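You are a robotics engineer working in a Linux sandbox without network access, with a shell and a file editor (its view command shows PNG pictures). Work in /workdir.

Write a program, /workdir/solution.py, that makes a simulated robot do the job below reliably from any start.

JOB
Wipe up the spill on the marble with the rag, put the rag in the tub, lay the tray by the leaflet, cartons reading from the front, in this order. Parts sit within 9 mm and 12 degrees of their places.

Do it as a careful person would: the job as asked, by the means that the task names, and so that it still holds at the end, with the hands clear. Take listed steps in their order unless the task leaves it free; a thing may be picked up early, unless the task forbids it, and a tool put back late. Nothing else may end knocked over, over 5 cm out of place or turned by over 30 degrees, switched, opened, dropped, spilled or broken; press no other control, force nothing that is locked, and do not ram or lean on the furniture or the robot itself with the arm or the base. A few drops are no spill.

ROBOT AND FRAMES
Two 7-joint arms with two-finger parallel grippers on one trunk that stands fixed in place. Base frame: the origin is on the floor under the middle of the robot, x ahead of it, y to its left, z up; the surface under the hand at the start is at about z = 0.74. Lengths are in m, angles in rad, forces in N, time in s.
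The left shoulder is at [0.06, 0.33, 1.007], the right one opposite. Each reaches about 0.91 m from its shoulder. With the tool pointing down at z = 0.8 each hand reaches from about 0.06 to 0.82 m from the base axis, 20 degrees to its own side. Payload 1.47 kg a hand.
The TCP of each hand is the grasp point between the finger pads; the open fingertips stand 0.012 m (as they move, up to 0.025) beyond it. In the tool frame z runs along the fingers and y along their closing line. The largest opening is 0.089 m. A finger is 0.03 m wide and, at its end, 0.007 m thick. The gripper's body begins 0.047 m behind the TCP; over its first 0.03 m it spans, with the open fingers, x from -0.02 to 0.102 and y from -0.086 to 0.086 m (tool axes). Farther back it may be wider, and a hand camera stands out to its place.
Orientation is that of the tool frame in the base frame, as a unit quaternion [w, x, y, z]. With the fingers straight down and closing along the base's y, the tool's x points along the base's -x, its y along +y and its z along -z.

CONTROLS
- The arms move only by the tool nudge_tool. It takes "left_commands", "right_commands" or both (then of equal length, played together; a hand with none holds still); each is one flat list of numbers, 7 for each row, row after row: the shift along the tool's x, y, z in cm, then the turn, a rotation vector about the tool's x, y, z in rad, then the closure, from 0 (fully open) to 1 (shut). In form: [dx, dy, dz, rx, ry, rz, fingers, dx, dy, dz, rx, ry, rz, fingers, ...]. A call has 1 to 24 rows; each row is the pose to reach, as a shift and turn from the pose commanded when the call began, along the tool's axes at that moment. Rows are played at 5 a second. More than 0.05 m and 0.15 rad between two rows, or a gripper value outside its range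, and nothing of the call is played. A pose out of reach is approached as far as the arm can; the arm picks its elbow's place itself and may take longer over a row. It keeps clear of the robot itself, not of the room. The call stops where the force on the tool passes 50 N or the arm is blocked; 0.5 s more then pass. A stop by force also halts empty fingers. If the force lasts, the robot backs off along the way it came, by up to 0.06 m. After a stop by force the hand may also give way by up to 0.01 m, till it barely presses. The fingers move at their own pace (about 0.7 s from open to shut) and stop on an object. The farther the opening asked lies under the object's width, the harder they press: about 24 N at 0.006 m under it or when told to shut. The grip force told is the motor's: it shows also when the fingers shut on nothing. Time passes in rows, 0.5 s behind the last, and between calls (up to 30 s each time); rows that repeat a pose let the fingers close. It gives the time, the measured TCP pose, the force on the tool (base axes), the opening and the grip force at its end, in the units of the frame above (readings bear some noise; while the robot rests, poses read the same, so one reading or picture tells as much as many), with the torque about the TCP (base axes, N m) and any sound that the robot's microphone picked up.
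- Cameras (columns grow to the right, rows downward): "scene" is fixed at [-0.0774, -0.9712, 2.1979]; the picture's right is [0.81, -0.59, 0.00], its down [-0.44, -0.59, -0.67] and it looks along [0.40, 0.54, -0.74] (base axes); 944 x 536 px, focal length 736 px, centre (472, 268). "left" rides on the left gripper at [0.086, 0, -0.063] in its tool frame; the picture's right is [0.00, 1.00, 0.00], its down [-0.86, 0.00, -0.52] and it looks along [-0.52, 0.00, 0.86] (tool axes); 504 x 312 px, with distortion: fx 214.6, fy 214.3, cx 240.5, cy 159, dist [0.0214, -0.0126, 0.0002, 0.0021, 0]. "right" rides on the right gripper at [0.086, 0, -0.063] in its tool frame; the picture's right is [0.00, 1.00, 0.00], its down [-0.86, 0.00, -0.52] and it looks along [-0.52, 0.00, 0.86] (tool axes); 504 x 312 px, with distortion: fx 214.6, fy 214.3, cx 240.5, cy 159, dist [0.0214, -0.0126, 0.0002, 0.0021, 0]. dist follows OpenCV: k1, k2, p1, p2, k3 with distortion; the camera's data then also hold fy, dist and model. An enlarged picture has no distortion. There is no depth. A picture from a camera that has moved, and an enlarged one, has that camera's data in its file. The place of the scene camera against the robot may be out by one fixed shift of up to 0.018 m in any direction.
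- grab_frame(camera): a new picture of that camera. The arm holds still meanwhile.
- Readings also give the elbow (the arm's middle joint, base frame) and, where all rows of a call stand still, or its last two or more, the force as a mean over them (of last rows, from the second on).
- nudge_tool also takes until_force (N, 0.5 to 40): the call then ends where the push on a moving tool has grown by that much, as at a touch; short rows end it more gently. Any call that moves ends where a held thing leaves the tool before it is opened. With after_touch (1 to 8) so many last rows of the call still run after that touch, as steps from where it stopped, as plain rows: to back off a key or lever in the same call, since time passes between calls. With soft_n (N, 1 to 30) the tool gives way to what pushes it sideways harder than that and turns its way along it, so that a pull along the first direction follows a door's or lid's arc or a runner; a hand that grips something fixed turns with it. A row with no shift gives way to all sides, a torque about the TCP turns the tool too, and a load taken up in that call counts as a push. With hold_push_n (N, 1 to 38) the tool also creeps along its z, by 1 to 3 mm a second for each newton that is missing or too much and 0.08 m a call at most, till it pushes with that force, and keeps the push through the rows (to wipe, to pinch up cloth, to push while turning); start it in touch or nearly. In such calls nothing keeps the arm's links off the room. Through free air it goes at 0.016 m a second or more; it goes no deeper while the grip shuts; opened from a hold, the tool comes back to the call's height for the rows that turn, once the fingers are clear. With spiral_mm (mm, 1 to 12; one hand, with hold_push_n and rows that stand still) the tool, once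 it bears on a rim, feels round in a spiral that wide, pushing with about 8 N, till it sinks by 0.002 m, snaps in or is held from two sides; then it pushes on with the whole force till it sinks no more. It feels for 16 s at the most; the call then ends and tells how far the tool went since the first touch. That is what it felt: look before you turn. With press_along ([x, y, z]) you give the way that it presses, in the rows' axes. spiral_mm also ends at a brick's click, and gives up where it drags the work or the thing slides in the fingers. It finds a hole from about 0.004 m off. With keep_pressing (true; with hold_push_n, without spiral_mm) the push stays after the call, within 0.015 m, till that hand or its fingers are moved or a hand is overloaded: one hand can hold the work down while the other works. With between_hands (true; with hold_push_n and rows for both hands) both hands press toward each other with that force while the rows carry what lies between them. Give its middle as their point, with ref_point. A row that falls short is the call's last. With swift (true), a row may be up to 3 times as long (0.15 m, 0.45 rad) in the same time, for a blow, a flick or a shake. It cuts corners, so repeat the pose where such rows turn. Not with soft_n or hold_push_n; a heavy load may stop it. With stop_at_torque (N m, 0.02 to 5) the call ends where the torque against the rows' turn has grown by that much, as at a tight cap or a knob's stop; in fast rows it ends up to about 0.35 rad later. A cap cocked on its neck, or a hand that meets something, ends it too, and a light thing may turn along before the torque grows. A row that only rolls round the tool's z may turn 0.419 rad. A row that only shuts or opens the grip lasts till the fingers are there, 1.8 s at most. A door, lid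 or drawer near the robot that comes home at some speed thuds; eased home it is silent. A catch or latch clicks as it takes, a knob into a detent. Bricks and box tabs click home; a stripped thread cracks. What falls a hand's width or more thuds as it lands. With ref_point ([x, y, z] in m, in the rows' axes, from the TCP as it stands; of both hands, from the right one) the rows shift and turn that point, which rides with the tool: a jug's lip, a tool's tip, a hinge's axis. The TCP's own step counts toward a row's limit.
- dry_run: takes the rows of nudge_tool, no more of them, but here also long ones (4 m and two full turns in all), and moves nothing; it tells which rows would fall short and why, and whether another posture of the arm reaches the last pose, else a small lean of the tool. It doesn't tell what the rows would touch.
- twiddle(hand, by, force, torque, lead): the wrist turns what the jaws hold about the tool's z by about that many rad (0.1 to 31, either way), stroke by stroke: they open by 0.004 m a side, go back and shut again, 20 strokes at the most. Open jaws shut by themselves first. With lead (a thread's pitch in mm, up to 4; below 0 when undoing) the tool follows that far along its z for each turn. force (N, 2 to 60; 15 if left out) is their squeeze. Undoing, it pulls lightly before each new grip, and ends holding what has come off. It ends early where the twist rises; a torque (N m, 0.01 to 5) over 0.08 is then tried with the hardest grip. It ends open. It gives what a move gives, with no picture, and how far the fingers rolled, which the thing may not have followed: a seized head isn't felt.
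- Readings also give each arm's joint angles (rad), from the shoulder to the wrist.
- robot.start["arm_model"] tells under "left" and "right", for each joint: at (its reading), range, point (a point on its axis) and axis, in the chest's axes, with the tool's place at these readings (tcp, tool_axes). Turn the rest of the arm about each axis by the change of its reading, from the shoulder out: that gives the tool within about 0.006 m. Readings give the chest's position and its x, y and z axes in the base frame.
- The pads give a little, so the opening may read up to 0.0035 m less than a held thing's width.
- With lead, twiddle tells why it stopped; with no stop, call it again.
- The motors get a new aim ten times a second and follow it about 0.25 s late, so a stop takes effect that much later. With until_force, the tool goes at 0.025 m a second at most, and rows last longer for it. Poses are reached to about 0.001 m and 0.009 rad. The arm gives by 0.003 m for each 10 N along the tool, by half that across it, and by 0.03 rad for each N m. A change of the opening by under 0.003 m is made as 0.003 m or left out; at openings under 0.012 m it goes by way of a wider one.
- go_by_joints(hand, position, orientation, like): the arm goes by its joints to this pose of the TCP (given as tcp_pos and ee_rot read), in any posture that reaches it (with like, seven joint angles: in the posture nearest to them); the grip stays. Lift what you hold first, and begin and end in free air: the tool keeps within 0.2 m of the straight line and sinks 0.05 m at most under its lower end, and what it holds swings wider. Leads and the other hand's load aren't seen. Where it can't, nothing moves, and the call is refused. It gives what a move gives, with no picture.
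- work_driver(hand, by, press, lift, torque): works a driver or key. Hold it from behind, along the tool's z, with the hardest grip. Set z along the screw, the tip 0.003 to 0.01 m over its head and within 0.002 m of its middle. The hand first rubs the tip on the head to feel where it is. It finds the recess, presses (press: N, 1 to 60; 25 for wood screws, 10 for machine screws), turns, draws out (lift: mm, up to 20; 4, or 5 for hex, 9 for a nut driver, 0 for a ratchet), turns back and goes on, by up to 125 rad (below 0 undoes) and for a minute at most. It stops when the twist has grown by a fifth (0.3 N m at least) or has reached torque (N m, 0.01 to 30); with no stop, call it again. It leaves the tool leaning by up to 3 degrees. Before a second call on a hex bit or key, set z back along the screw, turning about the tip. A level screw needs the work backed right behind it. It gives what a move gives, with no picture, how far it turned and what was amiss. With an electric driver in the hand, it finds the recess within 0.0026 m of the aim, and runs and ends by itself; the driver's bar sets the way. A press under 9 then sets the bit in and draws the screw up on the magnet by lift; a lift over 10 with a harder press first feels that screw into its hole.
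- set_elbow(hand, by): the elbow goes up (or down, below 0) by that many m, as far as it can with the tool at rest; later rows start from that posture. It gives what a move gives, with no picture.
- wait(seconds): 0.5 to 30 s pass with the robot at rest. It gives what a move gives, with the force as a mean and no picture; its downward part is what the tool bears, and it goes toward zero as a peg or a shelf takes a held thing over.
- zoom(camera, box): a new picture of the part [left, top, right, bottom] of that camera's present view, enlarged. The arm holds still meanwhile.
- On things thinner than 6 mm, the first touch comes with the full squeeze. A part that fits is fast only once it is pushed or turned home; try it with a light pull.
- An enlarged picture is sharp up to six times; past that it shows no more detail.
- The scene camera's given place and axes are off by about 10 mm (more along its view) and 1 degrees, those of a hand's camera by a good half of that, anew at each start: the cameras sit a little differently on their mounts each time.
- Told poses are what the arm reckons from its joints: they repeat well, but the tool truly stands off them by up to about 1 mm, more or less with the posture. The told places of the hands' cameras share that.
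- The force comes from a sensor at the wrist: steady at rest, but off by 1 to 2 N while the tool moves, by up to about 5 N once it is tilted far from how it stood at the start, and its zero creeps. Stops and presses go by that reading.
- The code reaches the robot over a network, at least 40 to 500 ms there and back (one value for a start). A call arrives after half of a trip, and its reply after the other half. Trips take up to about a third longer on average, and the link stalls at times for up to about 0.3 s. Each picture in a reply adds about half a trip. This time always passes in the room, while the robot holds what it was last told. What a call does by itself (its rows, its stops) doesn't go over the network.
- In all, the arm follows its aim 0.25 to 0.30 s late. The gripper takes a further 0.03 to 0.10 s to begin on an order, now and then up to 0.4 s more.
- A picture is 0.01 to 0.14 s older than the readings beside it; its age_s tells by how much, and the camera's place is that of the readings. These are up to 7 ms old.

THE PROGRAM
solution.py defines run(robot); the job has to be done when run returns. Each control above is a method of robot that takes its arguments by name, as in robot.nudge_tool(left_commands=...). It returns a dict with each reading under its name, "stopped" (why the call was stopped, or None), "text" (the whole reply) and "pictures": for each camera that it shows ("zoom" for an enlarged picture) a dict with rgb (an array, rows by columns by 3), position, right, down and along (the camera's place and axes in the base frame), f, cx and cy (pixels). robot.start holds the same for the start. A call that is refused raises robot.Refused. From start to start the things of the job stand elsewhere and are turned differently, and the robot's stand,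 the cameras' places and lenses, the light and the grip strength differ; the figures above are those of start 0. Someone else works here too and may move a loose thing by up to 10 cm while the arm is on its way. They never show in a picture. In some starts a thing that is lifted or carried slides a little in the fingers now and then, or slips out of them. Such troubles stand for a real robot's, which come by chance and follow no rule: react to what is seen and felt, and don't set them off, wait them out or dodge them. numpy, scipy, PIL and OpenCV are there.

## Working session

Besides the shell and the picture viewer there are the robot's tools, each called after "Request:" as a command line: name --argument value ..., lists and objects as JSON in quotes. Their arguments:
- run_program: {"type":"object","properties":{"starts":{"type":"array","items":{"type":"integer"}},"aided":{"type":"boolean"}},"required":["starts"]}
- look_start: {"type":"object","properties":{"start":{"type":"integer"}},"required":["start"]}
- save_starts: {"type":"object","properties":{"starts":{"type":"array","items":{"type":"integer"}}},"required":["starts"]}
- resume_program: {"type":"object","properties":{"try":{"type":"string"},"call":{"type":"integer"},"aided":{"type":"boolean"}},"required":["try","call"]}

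Start 0 reads:
time_s: 0.0
left_tcp_pos: [0.4477, 0.1187, 1.0236]
left_ee_rot: [0.001, -0.001, 1.0, -0.001]
left_wrist_force: [0.0, 0.0, 0.0]
left_torque: [0.0, 0.0, 0.0]
left_opening: 0.0887
left_finger_force: 0.1
left_joint angles: [0.714, -0.127, -0.202, 2.016, -0.026, 1.25, -2.62]
left_elbow: [0.077, 0.3291, 1.304]
right_tcp_pos: [0.4282, -0.1764, 1.0474]
right_ee_rot: [0.001, 0.0, 1.0, 0.0]
right_wrist_force: [0.0, 0.0, 0.0]
right_torque: [0.0, 0.0, 0.0]
right_opening: 0.0887
right_finger_force: 0.0
right_joint angles: [1.464, -0.469, -0.869, 2.077, -0.36, 1.391, -2.423]
right_elbow: [0.0891, -0.436, 1.2839]
chest position: [-0.0, 0.0001, 1.0069]
chest axes: [[1.0, 0.0004, 0.0], [-0.0004, 1.0, 0.0], [0.0, 0.0, 1.0]]
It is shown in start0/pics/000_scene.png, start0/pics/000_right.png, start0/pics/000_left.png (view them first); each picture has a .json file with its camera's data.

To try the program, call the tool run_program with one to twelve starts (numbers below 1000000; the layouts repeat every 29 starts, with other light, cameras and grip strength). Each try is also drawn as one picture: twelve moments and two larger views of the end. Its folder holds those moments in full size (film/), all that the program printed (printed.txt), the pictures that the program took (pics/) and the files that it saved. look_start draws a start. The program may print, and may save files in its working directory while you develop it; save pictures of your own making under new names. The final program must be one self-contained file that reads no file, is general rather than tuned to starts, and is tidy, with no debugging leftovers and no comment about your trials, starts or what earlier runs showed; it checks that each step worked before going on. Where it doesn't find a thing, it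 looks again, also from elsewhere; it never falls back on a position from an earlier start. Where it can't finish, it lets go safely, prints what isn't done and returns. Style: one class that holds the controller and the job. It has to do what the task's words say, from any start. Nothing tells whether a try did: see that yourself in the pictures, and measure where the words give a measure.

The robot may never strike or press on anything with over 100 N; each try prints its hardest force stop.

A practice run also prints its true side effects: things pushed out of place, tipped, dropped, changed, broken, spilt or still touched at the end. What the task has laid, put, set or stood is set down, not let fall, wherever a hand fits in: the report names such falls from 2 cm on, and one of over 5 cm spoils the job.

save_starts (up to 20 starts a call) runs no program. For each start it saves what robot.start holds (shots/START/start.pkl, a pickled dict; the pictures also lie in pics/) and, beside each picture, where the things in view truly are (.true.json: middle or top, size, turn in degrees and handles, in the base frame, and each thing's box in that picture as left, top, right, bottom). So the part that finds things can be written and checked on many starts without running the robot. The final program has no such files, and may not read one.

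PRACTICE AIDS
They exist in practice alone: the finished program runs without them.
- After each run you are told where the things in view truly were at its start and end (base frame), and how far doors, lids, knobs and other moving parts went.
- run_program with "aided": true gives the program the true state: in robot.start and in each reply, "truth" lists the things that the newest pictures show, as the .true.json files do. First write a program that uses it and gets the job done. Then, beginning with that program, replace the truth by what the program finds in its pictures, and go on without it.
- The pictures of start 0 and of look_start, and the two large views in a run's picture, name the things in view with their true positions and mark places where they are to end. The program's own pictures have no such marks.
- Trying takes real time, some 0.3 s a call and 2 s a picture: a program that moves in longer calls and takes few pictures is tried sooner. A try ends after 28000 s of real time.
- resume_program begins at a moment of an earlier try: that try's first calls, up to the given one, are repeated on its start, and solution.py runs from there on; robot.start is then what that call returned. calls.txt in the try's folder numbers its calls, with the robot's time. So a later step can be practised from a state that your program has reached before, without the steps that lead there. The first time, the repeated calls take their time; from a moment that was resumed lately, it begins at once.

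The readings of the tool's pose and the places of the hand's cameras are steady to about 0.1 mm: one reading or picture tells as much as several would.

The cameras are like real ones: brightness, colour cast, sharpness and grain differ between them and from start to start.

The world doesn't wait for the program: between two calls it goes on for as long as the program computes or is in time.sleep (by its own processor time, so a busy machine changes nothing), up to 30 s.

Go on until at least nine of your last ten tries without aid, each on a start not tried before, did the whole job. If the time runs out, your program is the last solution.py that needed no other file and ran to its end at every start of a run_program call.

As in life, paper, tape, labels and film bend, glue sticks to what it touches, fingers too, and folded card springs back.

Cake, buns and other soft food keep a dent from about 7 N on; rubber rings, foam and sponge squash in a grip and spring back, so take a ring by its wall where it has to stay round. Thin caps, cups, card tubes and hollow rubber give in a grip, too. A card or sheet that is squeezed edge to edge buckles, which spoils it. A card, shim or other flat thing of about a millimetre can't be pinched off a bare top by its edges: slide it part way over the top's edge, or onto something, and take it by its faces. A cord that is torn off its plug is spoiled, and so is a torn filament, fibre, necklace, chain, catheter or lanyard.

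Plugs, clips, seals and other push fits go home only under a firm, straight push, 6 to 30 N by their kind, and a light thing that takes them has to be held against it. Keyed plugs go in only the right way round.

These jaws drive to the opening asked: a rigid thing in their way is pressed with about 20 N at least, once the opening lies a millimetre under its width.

```bash
cd /workdir; ls -laR . | head -50; cat start0/pics/*.json; nproc; free -g; python3 -c "import cv2, numpy, scipy, PIL; print(cv2.__version__, numpy.__version__, scipy.__version__, PIL.__version__)"; python3 --version
```

```text
.:
total 16
drwxr-xr-x  4 agent agent 4096 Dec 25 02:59 .
drwxr-xr-x 22 root  root  4096 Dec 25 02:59 ..
drwxr-xr-x  2 agent agent 4096 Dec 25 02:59 pics
drwxr-xr-x  3 agent agent 4096 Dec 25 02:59 start0

./pics:
total 8
drwxr-xr-x 2 agent agent 4096 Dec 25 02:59 .
drwxr-xr-x 4 agent agent 4096 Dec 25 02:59 ..

./start0:
total 12
drwxr-xr-x 3 agent agent 4096 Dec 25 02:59 .
drwxr-xr-x 4 agent agent 4096 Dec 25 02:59 ..
drwxr-xr-x 2 agent agent 4096 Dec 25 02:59 pics

./start0/pics:
total 1180
drwxr-xr-x 2 agent agent   4096 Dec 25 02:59 .
drwxr-xr-x 3 agent agent   4096 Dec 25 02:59 ..
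-rw-r--r-- 1 agent agent    275 Jan  1  1970 000_left.json
-rw-r--r-- 1 agent agent 227448 Jan  1  1970 000_left.png
-rw-r--r-- 1 agent agent    274 Jan  1  1970 000_right.json
-rw-r--r-- 1 agent agent 230528 Jan  1  1970 000_right.png
-rw-r--r-- 1 agent agent    197 Jan  1  1970 000_scene.json
-rw-r--r-- 1 agent agent 721425 Jan  1  1970 000_scene.png
{"position": [0.3614, 0.1187, 1.0875], "right": [-0.0038, 1.0, -0.0027], "down": [0.8546, 0.0046, 0.5192], "along": [0.5192, -0.0004, -0.8546], "f": 214.6, "cx": 240.5, "cy": 159.0, "fy": 214.3, "dist": [0.0214, -0.0126, 0.0002, 0.0021, 0], "model": "radial", "age_s": 0.053}{"position": [0.342, -0.1776, 1.112], "right": [-0.0012, 1.0, -0.0007], "down": [0.8549, 0.0014, 0.5189], "along": [0.5189, -0.0001, -0.8549], "f": 214.6, "cx": 240.5, "cy": 159.0, "fy": 214.3, "dist": [0.0214, -0.0126, 0.0002, 0.0021, 0], "model": "radial", "age_s": 0.048}{"position": [-0.0774, -0.9712, 2.1979], "right": [0.8054, -0.5927, 0.0], "down": [-0.4373, -0.5943, -0.6749], "along": [0.4, 0.5436, -0.7379], "f": 736.3, "cx": 472.0, "cy": 268.0, "age_s": 0.048}2
               total        used        free      shared  buff/cache   available
Mem:               3           0           3           0           0           3
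Swap:              0           0           0
4.12.0 2.3.5 1.16.1 12.3.0
Python 3.13.15
```

View /workdir/start0/pics/000_scene.png

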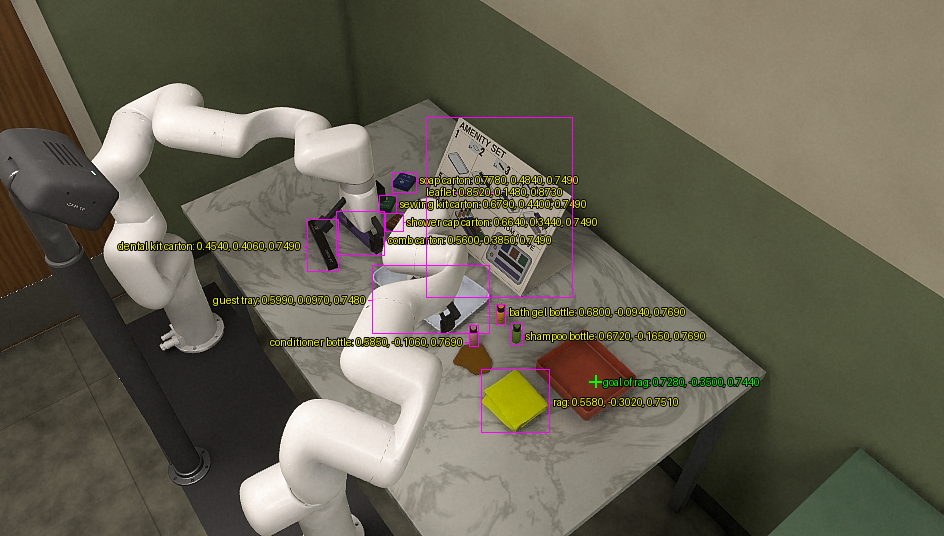

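View /workdir/start0/pics/000_left.png

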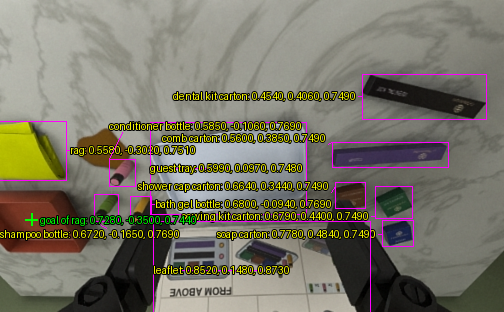

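View /workdir/start0/pics/000_right.png

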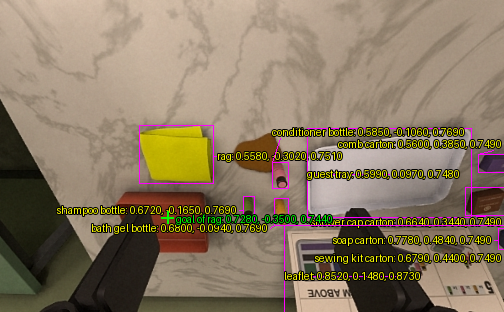

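Request:
save_starts --starts '[0,1,2,3,4,5,6,7,8,9,10,11,12,13,14]'

```text
shots/0: start.pkl, pics/000_scene.true.json, pics/000_right.true.json, pics/000_left.true.json
shots/1: start.pkl, pics/000_scene.true.json, pics/000_right.true.json, pics/000_left.true.json
shots/2: start.pkl, pics/000_scene.true.json, pics/000_right.true.json, pics/000_left.true.json
shots/3: start.pkl, pics/000_scene.true.json, pics/000_right.true.json, pics/000_left.true.json
shots/4: start.pkl, pics/000_scene.true.json, pics/000_right.true.json, pics/000_left.true.json
shots/5: start.pkl, pics/000_scene.true.json, pics/000_right.true.json, pics/000_left.true.json
shots/6: start.pkl, pics/000_scene.true.json, pics/000_right.true.json, pics/000_left.true.json
shots/7: start.pkl, pics/000_scene.true.json, pics/000_right.true.json, pics/000_left.true.json
shots/8: start.pkl, pics/000_scene.true.json, pics/000_right.true.json, pics/000_left.true.json
shots/9: start.pkl, pics/000_scene.true.json, pics/000_right.true.json, pics/000_left.true.json
shots/10: start.pkl, pics/000_scene.true.json, pics/000_right.true.json, pics/000_left.true.json
shots/11: start.pkl, pics/000_scene.true.json, pics/000_right.true.json, pics/000_left.true.json
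shots/12: start.pkl, pics/000_scene.true.json, pics/000_right.true.json, pics/000_left.true.json
shots/13: start.pkl, pics/000_scene.true.json, pics/000_right.true.json, pics/000_left.true.json
shots/14: start.pkl, pics/000_scene.true.json, pics/000_right.true.json, pics/000_left.true.json
```

```bash
cd /workdir; ls -la shots/0 shots/0/pics; cat shots/0/pics/000_scene.true.json; echo; python3 -c "
import pickle
s=pickle.load(open('shots/0/start.pkl','rb'))
for k,v in s.items():
    if k=='pictures':
        for c,p in v.items():
            print(c,{a:(b.shape if a=='rgb' else b) for a,b in p.items()})
    else: print(k,repr(v))
"
```

```text
shots/0:
total 2424
drwxr-xr-x  3 agent agent    4096 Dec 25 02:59 .
drwxr-xr-x 17 agent agent    4096 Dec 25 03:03 ..
drwxr-xr-x  2 agent agent    4096 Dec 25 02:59 pics
-rw-r--r--  1 agent agent 2466328 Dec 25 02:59 start.pkl

shots/0/pics:
total 1176
drwxr-xr-x 2 agent agent   4096 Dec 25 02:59 .
drwxr-xr-x 3 agent agent   4096 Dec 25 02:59 ..
-rw-r--r-- 1 agent agent    275 Jan  1  1970 000_left.json
-rw-r--r-- 1 agent agent 212127 Jan  1  1970 000_left.png
-rw-r--r-- 1 agent agent   2188 Jan  1  1970 000_left.true.json
-rw-r--r-- 1 agent agent    274 Jan  1  1970 000_right.json
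-rw-r--r-- 1 agent agent 222270 Jan  1  1970 000_right.png
-rw-r--r-- 1 agent agent   2162 Jan  1  1970 000_right.true.json
-rw-r--r-- 1 agent agent    197 Jan  1  1970 000_scene.json
-rw-r--r-- 1 agent agent 729720 Jan  1  1970 000_scene.png
-rw-r--r-- 1 agent agent   2191 Jan  1  1970 000_scene.true.json
{"time_s": 0.0, "things": [{"name": "rag", "centre": [0.558, -0.302, 0.751], "corners": [[0.494, -0.254, 0.743], [0.504, -0.361, 0.751], [0.605, -0.36, 0.751], [0.612, -0.241, 0.746]], "top_z": 0.764, "own_corners": [[0.521, -0.237, 0.743], [0.513, -0.254, 0.745], [0.494, -0.254, 0.743], [0.511, -0.241, 0.758]], "lies_open": 0.3, "box": [481, 369, 549, 432]}, {"name": "tub", "top": [0.728, -0.35, 0.744], "size": [0.174, 0.154], "yaw": -90.0}, {"name": "guest tray", "centre": [0.599, 0.097, 0.748], "size": [0.284, 0.178, 0.016], "yaw": -80.0, "tilt": 0, "foot_top_z": [0.74, 0.756], "box": [372, 265, 489, 333]}, {"name": "dental kit carton", "centre": [0.454, 0.406, 0.749], "size": [0.19, 0.028, 0.018], "yaw": -102.0, "tilt": 0, "foot_top_z": [0.74, 0.758], "box": [307, 219, 338, 271]}, {"name": "comb carton", "centre": [0.56, 0.385, 0.749], "size": [0.19, 0.028, 0.018], "yaw": -86.0, "tilt": 0, "foot_top_z": [0.74, 0.758], "box": [336, 211, 384, 255]}, {"name": "soap carton", "centre": [0.778, 0.484, 0.749], "size": [0.052, 0.053, 0.018], "yaw": 116.0, "tilt": 0, "foot_top_z": [0.74, 0.758], "box": [392, 172, 416, 192]}, {"name": "shower cap carton", "centre": [0.664, 0.344, 0.749], "size": [0.052, 0.053, 0.018], "yaw": -73.0, "tilt": 0, "foot_top_z": [0.74, 0.758], "box": [385, 213, 403, 231]}, {"name": "sewing kit carton", "centre": [0.679, 0.44, 0.749], "size": [0.052, 0.053, 0.018], "yaw": -52.0, "tilt": 0, "foot_top_z": [0.74, 0.758], "box": [379, 195, 396, 213]},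 {"name": "shampoo bottle", "centre": [0.672, -0.165, 0.769], "size": [0.023, 0.023, 0.058], "yaw": -137.0, "tilt": 0, "foot_top_z": [0.74, 0.798], "box": [511, 323, 522, 344]}, {"name": "conditioner bottle", "centre": [0.585, -0.106, 0.769], "size": [0.023, 0.023, 0.058], "yaw": -84.0, "tilt": 0, "foot_top_z": [0.74, 0.798], "box": [469, 325, 478, 346]}, {"name": "bath gel bottle", "centre": [0.68, -0.094, 0.769], "size": [0.023, 0.023, 0.058], "yaw": 9.0, "tilt": 0, "foot_top_z": [0.74, 0.798], "box": [496, 304, 505, 324]}, {"name": "leaflet", "centre": [0.852, 0.148, 0.873], "size": [0.42, 0.193, 0.265], "yaw": -87.0, "tilt": 0, "foot_top_z": [0.74, 1.005], "box": [426, 117, 572, 297]}]}
stopped None
text 'time_s: 0.0\nleft_tcp_pos: [0.4477, 0.1187, 1.0236]\nleft_ee_rot: [0.001, -0.001, 1.0, -0.001]\nleft_wrist_force: [0.0, 0.0, 0.0]\nleft_torque: [0.0, 0.0, 0.0]\nleft_opening: 0.0887\nleft_finger_force: 0.1\nleft_joint angles: [0.714, -0.127, -0.202, 2.016, -0.026, 1.25, -2.62]\nleft_elbow: [0.077, 0.3291, 1.304]\nright_tcp_pos: [0.4282, -0.1764, 1.0474]\nright_ee_rot: [0.001, 0.0, 1.0, 0.0]\nright_wrist_force: [0.0, 0.0, 0.0]\nright_torque: [0.0, 0.0, 0.0]\nright_opening: 0.0887\nright_finger_force: 0.0\nright_joint angles: [1.464, -0.469, -0.869, 2.077, -0.36, 1.391, -2.423]\nright_elbow: [0.0891, -0.436, 1.2839]\nchest position: [-0.0, 0.0001, 1.0069]\nchest axes: [[1.0, 0.0004, 0.0], [-0.0004, 1.0, 0.0], [0.0, 0.0, 1.0]]'
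time_s 0.0
left_tcp_pos [0.4477, 0.1187, 1.0236]
left_ee_rot [0.001, -0.001, 1.0, -0.001]
left_wrist_force [0.0, 0.0, 0.0]
left_torque [0.0, 0.0, 0.0]
left_opening 0.0887
left_finger_force 0.1
left_joint angles [0.714, -0.127, -0.202, 2.016, -0.026, 1.25, -2.62]
left_elbow [0.077, 0.3291, 1.304]
right_tcp_pos [0.4282, -0.1764, 1.0474]
right_ee_rot [0.001, 0.0, 1.0, 0.0]
right_wrist_force [0.0, 0.0, 0.0]
right_torque [0.0, 0.0, 0.0]
right_opening 0.0887
right_finger_force 0.0
right_joint angles [1.464, -0.469, -0.869, 2.077, -0.36, 1.391, -2.423]
right_elbow [0.0891, -0.436, 1.2839]
chest position [-0.0, 0.0001, 1.0069]
chest axes [[1.0, 0.0004, 0.0], [-0.0004, 1.0, 0.0], [0.0, 0.0, 1.0]]
scene {'position': array([-0.0774, -0.9712,  2.1979]), 'right': array([ 0.8054, -0.5927,  0.    ]), 'down': array([-0.4373, -0.5943, -0.6749]), 'along': array([ 0.4   ,  0.5436, -0.7379]), 'f': 736.3, 'cx': 472.0, 'cy': 268.0, 'age_s': 0.048, 'rgb': (536, 944, 3)}
right {'position': array([ 0.342 , -0.1776,  1.112 ]), 'right': array([-1.2e-03,  1.0e+00, -7.0e-04]), 'down': array([0.8549, 0.0014, 0.5189]), 'along': array([ 5.189e-01, -1.000e-04, -8.549e-01]), 'f': 214.6, 'cx': 240.5, 'cy': 159.0, 'fy': 214.3, 'dist': array([ 0.0214, -0.0126,  0.0002,  0.0021,  0.    ]), 'model': 'radial', 'age_s': 0.048, 'rgb': (312, 504, 3)}
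left {'position': array([0.3614, 0.1187, 1.0875]), 'right': array([-0.0038,  1.    , -0.0027]), 'down': array([0.8546, 0.0046, 0.5192]), 'along': array([ 5.192e-01, -4.000e-04, -8.546e-01]), 'f': 214.6, 'cx': 240.5, 'cy': 159.0, 'fy': 214.3, 'dist': array([ 0.0214, -0.0126,  0.0002,  0.0021,  0.    ]), 'model': 'radial', 'age_s': 0.053, 'rgb': (312, 504, 3)}
arm_model {'left': {'at': [0.71401, -0.12793, -0.20298, 2.01498, -0.02618, 1.25018, -2.61922], 'range': [[-3.05433, 3.05433], [-2.02458, 2.05949], [-3.05433, 3.05433], [-0.05236, 3.15905], [-3.05433, 3.05433], [-1.65806, 3.10669], [-3.05433, 3.05433]], 'point': [[0.06, 0.33, 0.0], [0.06, 0.33, 0.0], [0.0317, 0.3545, 0.2906], [0.0772, 0.3291, 0.2972], [0.3814, 0.1569, 0.2634], [0.3814, 0.1569, 0.2634], [0.4474, 0.1189, 0.1666]], 'axis': [[0.0, 0.0, -1.0], [0.6548, 0.7558, 0.0], [0.0964, -0.0836, -0.9918], [0.4903, 0.8712, -0.0257], [-0.8236, 0.4728, 0.3134], [0.4976, 0.8674, -0.0009], [-0.0012, 0.0017, 1.0]], 'slides': [False, False, False, False, False, False, False], 'tcp': [0.4476, 0.1187, 0.0168], 'tool_axes': [[-1.0, -0.0015, -0.0012], [-0.0015, 1.0, -0.0017], [0.0012, -0.0017, -1.0]]}, 'right': {'at': [1.46416, -0.46949, -0.86987, 2.07747, -0.35989, 1.39138, -2.42269], 'range': [[-3.05433, 3.05433], [-2.02458, 2.05949], [-3.05433, 3.05433], [-0.05236, 3.15905], [-3.05433, 3.05433], [-1.65806, 3.10669], [-3.05433, 3.05433]], 'point': [[0.06, -0.33, 0.0], [0.06, -0.33, 0.0], [0.0459, -0.4618, 0.2613], [0.089, -0.4361, 0.2766], [0.3705, -0.2264, 0.2872], [0.3705, -0.2264, 0.2872], [0.4279, -0.1764, 0.1902]], 'axis': [[0.0, 0.0, 1.0], [-0.9943, 0.1064, 0.0], [-0.0481, -0.4499, 0.8918], [-0.5687, 0.7463, 0.3458], [0.7413, 0.6472, -0.1776], [-0.6578, 0.7532, -0.0009], [0.0013, 0.0, -1.0]], 'slides': [False, False, False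, False, False, False, False], 'tcp': [0.4281, -0.1765, 0.0404], 'tool_axes': [[-1.0, 0.001, -0.0013], [0.001, 1.0, 0.0], [0.0013, 0.0, -1.0]]}}
```

Request:
save_starts --starts '[15,16,17,18,19,20,21,22,23,24,25,26,27,28]'

```text
shots/15: start.pkl, pics/000_scene.true.json, pics/000_right.true.json, pics/000_left.true.json
shots/16: start.pkl, pics/000_scene.true.json, pics/000_right.true.json, pics/000_left.true.json
shots/17: start.pkl, pics/000_scene.true.json, pics/000_right.true.json, pics/000_left.true.json
shots/18: start.pkl, pics/000_scene.true.json, pics/000_right.true.json, pics/000_left.true.json
shots/19: start.pkl, pics/000_scene.true.json, pics/000_right.true.json, pics/000_left.true.json
shots/20: start.pkl, pics/000_scene.true.json, pics/000_right.true.json, pics/000_left.true.json
shots/21: start.pkl, pics/000_scene.true.json, pics/000_right.true.json, pics/000_left.true.json
shots/22: start.pkl, pics/000_scene.true.json, pics/000_right.true.json, pics/000_left.true.json
shots/23: start.pkl, pics/000_scene.true.json, pics/000_right.true.json, pics/000_left.true.json
shots/24: start.pkl, pics/000_scene.true.json, pics/000_right.true.json, pics/000_left.true.json
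shots/25: start.pkl, pics/000_scene.true.json, pics/000_right.true.json, pics/000_left.true.json
shots/26: start.pkl, pics/000_scene.true.json, pics/000_right.true.json, pics/000_left.true.json
shots/27: start.pkl, pics/000_scene.true.json, pics/000_right.true.json, pics/000_left.true.json
shots/28: start.pkl, pics/000_scene.true.json, pics/000_right.true.json, pics/000_left.true.json
```

View /workdir/shots/0/pics/000_scene.png

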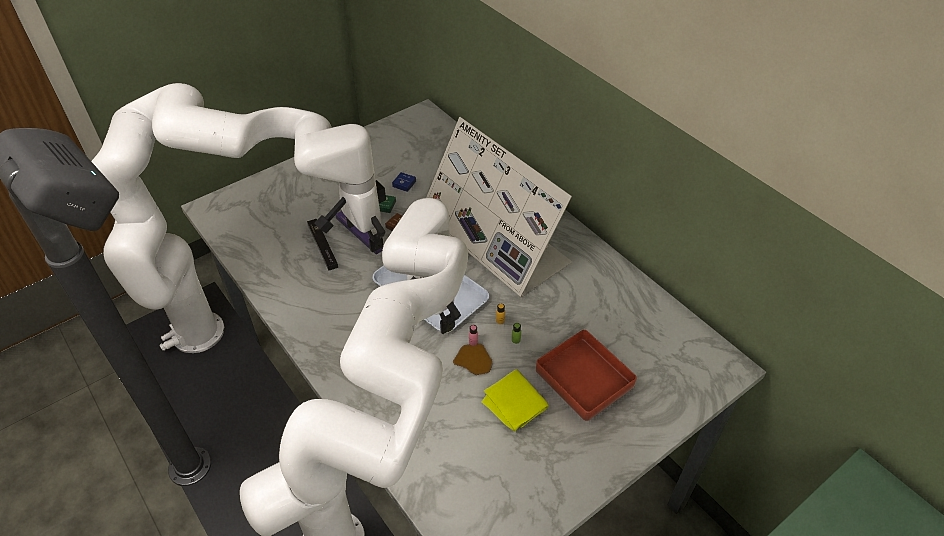

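```bash
cd /workdir; mkdir -p tmp; python3 -c "
import cv2, numpy as np
for k in range(0,29,6):
    ims=[]
    for s in range(k,k+6):
        if s<29:
            im=cv2.imread(f'shots/{s}/pics/000_scene.png')
            cv2.putText(im,str(s),(10,40),0,1.3,(0,255,255),3)
        else: im=np.zeros_like(im)
        ims.append(im)
    m=np.vstack([np.hstack(ims[i:i+2]) for i in (0,2,4)])
    cv2.imwrite(f'tmp/m{k}.png',m)
"; python3 -c "
import json
for s in range(29):
    T={}
    for c in ('scene','left','right'):
        for t in json.load(open(f'shots/{s}/pics/000_{c}.true.json'))['things']: T[t['name']]=t
    print(s)
    for n,t in T.items():
        print('   ',n,t.get('centre',t.get('top')),t.get('size'),t.get('yaw'),t.get('tilt'), t.get('top_z',''))
" > tmp/truth.txt; head -80 tmp/truth.txt
```

```text
0
    rag [0.558, -0.302, 0.751] None None None 0.764
    tub [0.728, -0.35, 0.744] [0.174, 0.154] -90.0 None 
    guest tray [0.599, 0.097, 0.748] [0.284, 0.178, 0.016] -80.0 0 
    dental kit carton [0.454, 0.406, 0.749] [0.19, 0.028, 0.018] -102.0 0 
    comb carton [0.56, 0.385, 0.749] [0.19, 0.028, 0.018] -86.0 0 
    soap carton [0.778, 0.484, 0.749] [0.052, 0.053, 0.018] 116.0 0 
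    shower cap carton [0.664, 0.344, 0.749] [0.052, 0.053, 0.018] -73.0 0 
    sewing kit carton [0.679, 0.44, 0.749] [0.052, 0.053, 0.018] -52.0 0 
    shampoo bottle [0.672, -0.165, 0.769] [0.023, 0.023, 0.058] -137.0 0 
    conditioner bottle [0.585, -0.106, 0.769] [0.023, 0.023, 0.058] -84.0 0 
    bath gel bottle [0.68, -0.094, 0.769] [0.023, 0.023, 0.058] 9.0 0 
    leaflet [0.852, 0.148, 0.873] [0.42, 0.193, 0.265] -87.0 0 
1
    rag [0.558, -0.202, 0.751] None None None 0.764
    tub [0.728, -0.25, 0.76] [0.18, 0.16, 0.04] -90.0 0 
    guest tray [0.617, 0.202, 0.748] [0.284, 0.178, 0.016] -87.0 0 
    dental kit carton [0.44, 0.47, 0.749] [0.19, 0.028, 0.018] -119.0 0 
    comb carton [0.572, 0.536, 0.749] [0.19, 0.028, 0.018] -62.0 0 
    soap carton [0.754, 0.559, 0.749] [0.052, 0.053, 0.018] 164.0 0 
    shower cap carton [0.674, 0.414, 0.749] [0.052, 0.053, 0.018] -93.0 0 
    sewing kit carton [0.757, 0.433, 0.749] [0.052, 0.053, 0.018] -111.0 0 
    shampoo bottle [0.77, 0.229, 0.769] [0.023, 0.023, 0.058] 53.0 0 
    conditioner bottle [0.756, 0.037, 0.769] [0.023, 0.023, 0.058] 91.0 0 
    bath gel bottle [0.723, -0.004, 0.769] [0.023, 0.023, 0.058] 18.0 0 
2
    rag [0.558, -0.352, 0.751] None None None 0.764
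    tub [0.728, -0.4, 0.744] [0.174, 0.154] -90.0 None 
    guest tray [0.599, 0.081, 0.748] [0.284, 0.178, 0.016] -90.0 0 
    dental kit carton [0.451, 0.293, 0.749] [0.19, 0.028, 0.018] -97.0 0 
    comb carton [0.548, 0.388, 0.749] [0.19, 0.028, 0.018] -71.0 0 
    soap carton [0.737, 0.453, 0.749] [0.052, 0.053, 0.018] -77.0 0 
    shower cap carton [0.673, 0.265, 0.749] [0.052, 0.053, 0.018] -90.0 0 
    sewing kit carton [0.657, 0.336, 0.749] [0.052, 0.053, 0.018] -89.0 0 
    shampoo bottle [0.501, -0.261, 0.769] [0.023, 0.023, 0.058] -94.0 0 
    conditioner bottle [0.625, -0.179, 0.769] [0.023, 0.023, 0.058] 114.0 0 
    bath gel bottle [0.683, -0.264, 0.769] [0.023, 0.023, 0.058] 76.0 0 
3
    rag [0.558, -0.302, 0.751] None None None 0.764
    tub [0.728, -0.35, 0.744] [0.174, 0.154] -90.0 None 
    guest tray [0.597, 0.093, 0.748] [0.284, 0.178, 0.016] -83.0 0 
    dental kit carton [0.471, 0.381, 0.749] [0.19, 0.028, 0.018] -59.0 0 
    comb carton [0.579, 0.367, 0.749] [0.19, 0.028, 0.018] -98.0 0 
    soap carton [0.731, 0.482, 0.749] [0.052, 0.053, 0.018] -115.0 0 
    shower cap carton [0.655, 0.3, 0.749] [0.052, 0.053, 0.018] -109.0 0 
    sewing kit carton [0.683, 0.403, 0.749] [0.052, 0.053, 0.018] -86.0 0 
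    shampoo bottle [0.647, -0.139, 0.769] [0.023, 0.023, 0.058] 106.0 0 
    conditioner bottle [0.696, -0.135, 0.769] [0.023, 0.023, 0.058] -108.0 0 
    bath gel bottle [0.816, -0.188, 0.769] [0.023, 0.023, 0.058] 80.0 0 
4
    rag [0.558, -0.302, 0.751] None None None 0.764
    tub [0.728, -0.35, 0.744] [0.174, 0.154] -90.0 None 
    guest tray [0.612, 0.095, 0.748] [0.284, 0.178, 0.016] -86.0 0 
    dental kit carton [0.403, 0.386, 0.749] [0.19, 0.028, 0.018] -54.0 0 
    comb carton [0.527, 0.386, 0.749] [0.19, 0.028, 0.018] -77.0 0 
    soap carton [0.7, 0.536, 0.749] [0.052, 0.053, 0.018] -30.0 0 
    shower cap carton [0.618, 0.334, 0.749] [0.052, 0.053, 0.018] 43.0 0 
    sewing kit carton [0.684, 0.443, 0.749] [0.052, 0.053, 0.018] -93.0 0 
    shampoo bottle [0.659, -0.111, 0.769] [0.023, 0.023, 0.058] 172.0 0 
    conditioner bottle [0.744, 0.084, 0.769] [0.023, 0.023, 0.058] 124.0 0 
    bath gel bottle [0.749, -0.114, 0.769] [0.023, 0.023, 0.058] -141.0 0 
5
    rag [0.558, -0.302, 0.751] None None None 0.764
    tub [0.735, -0.243, 0.744] [0.174, 0.154] 78.0 None 
    guest tray [0.605, 0.102, 0.748] [0.284, 0.178, 0.016] -84.0 0 
    dental kit carton [0.439, 0.4, 0.749] [0.19, 0.028, 0.018] -88.0 0 
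    comb carton [0.558, 0.422, 0.749] [0.19, 0.028, 0.018] -93.0 0 
    soap carton [0.761, 0.494, 0.749] [0.052, 0.053, 0.018] -100.0 0 
    shower cap carton [0.639, 0.304, 0.749] [0.052, 0.053, 0.018] -75.0 0 
    sewing kit carton [0.752, 0.334, 0.749] [0.052, 0.053, 0.018] -56.0 0 
    shampoo bottle [0.74, 0.02, 0.769] [0.023, 0.023, 0.058] -125.0 0 
    conditioner bottle [0.585, -0.13, 0.769] [0.023, 0.023, 0.058] -108.0 0 
    bath gel bottle [0.793, 0.111, 0.769] [0.023, 0.023, 0.058] 26.0 0 
6
    rag [0.558, -0.302, 0.751] None None None 0.764
    tub [0.728, -0.35, 0.76] [0.18, 0.16, 0.04] -90.0 0 
    guest tray [0.596, 0.092, 0.748] [0.284, 0.178, 0.016] -78.0 0 
    dental kit carton [0.405, 0.333, 0.749] [0.19, 0.028, 0.018] 63.0 0 
    comb carton [0.532, 0.373, 0.749] [0.19, 0.028, 0.018] -69.0 0 
    soap carton [0.707, 0.513, 0.749] [0.052, 0.053, 0.018] 60.0 0 
```

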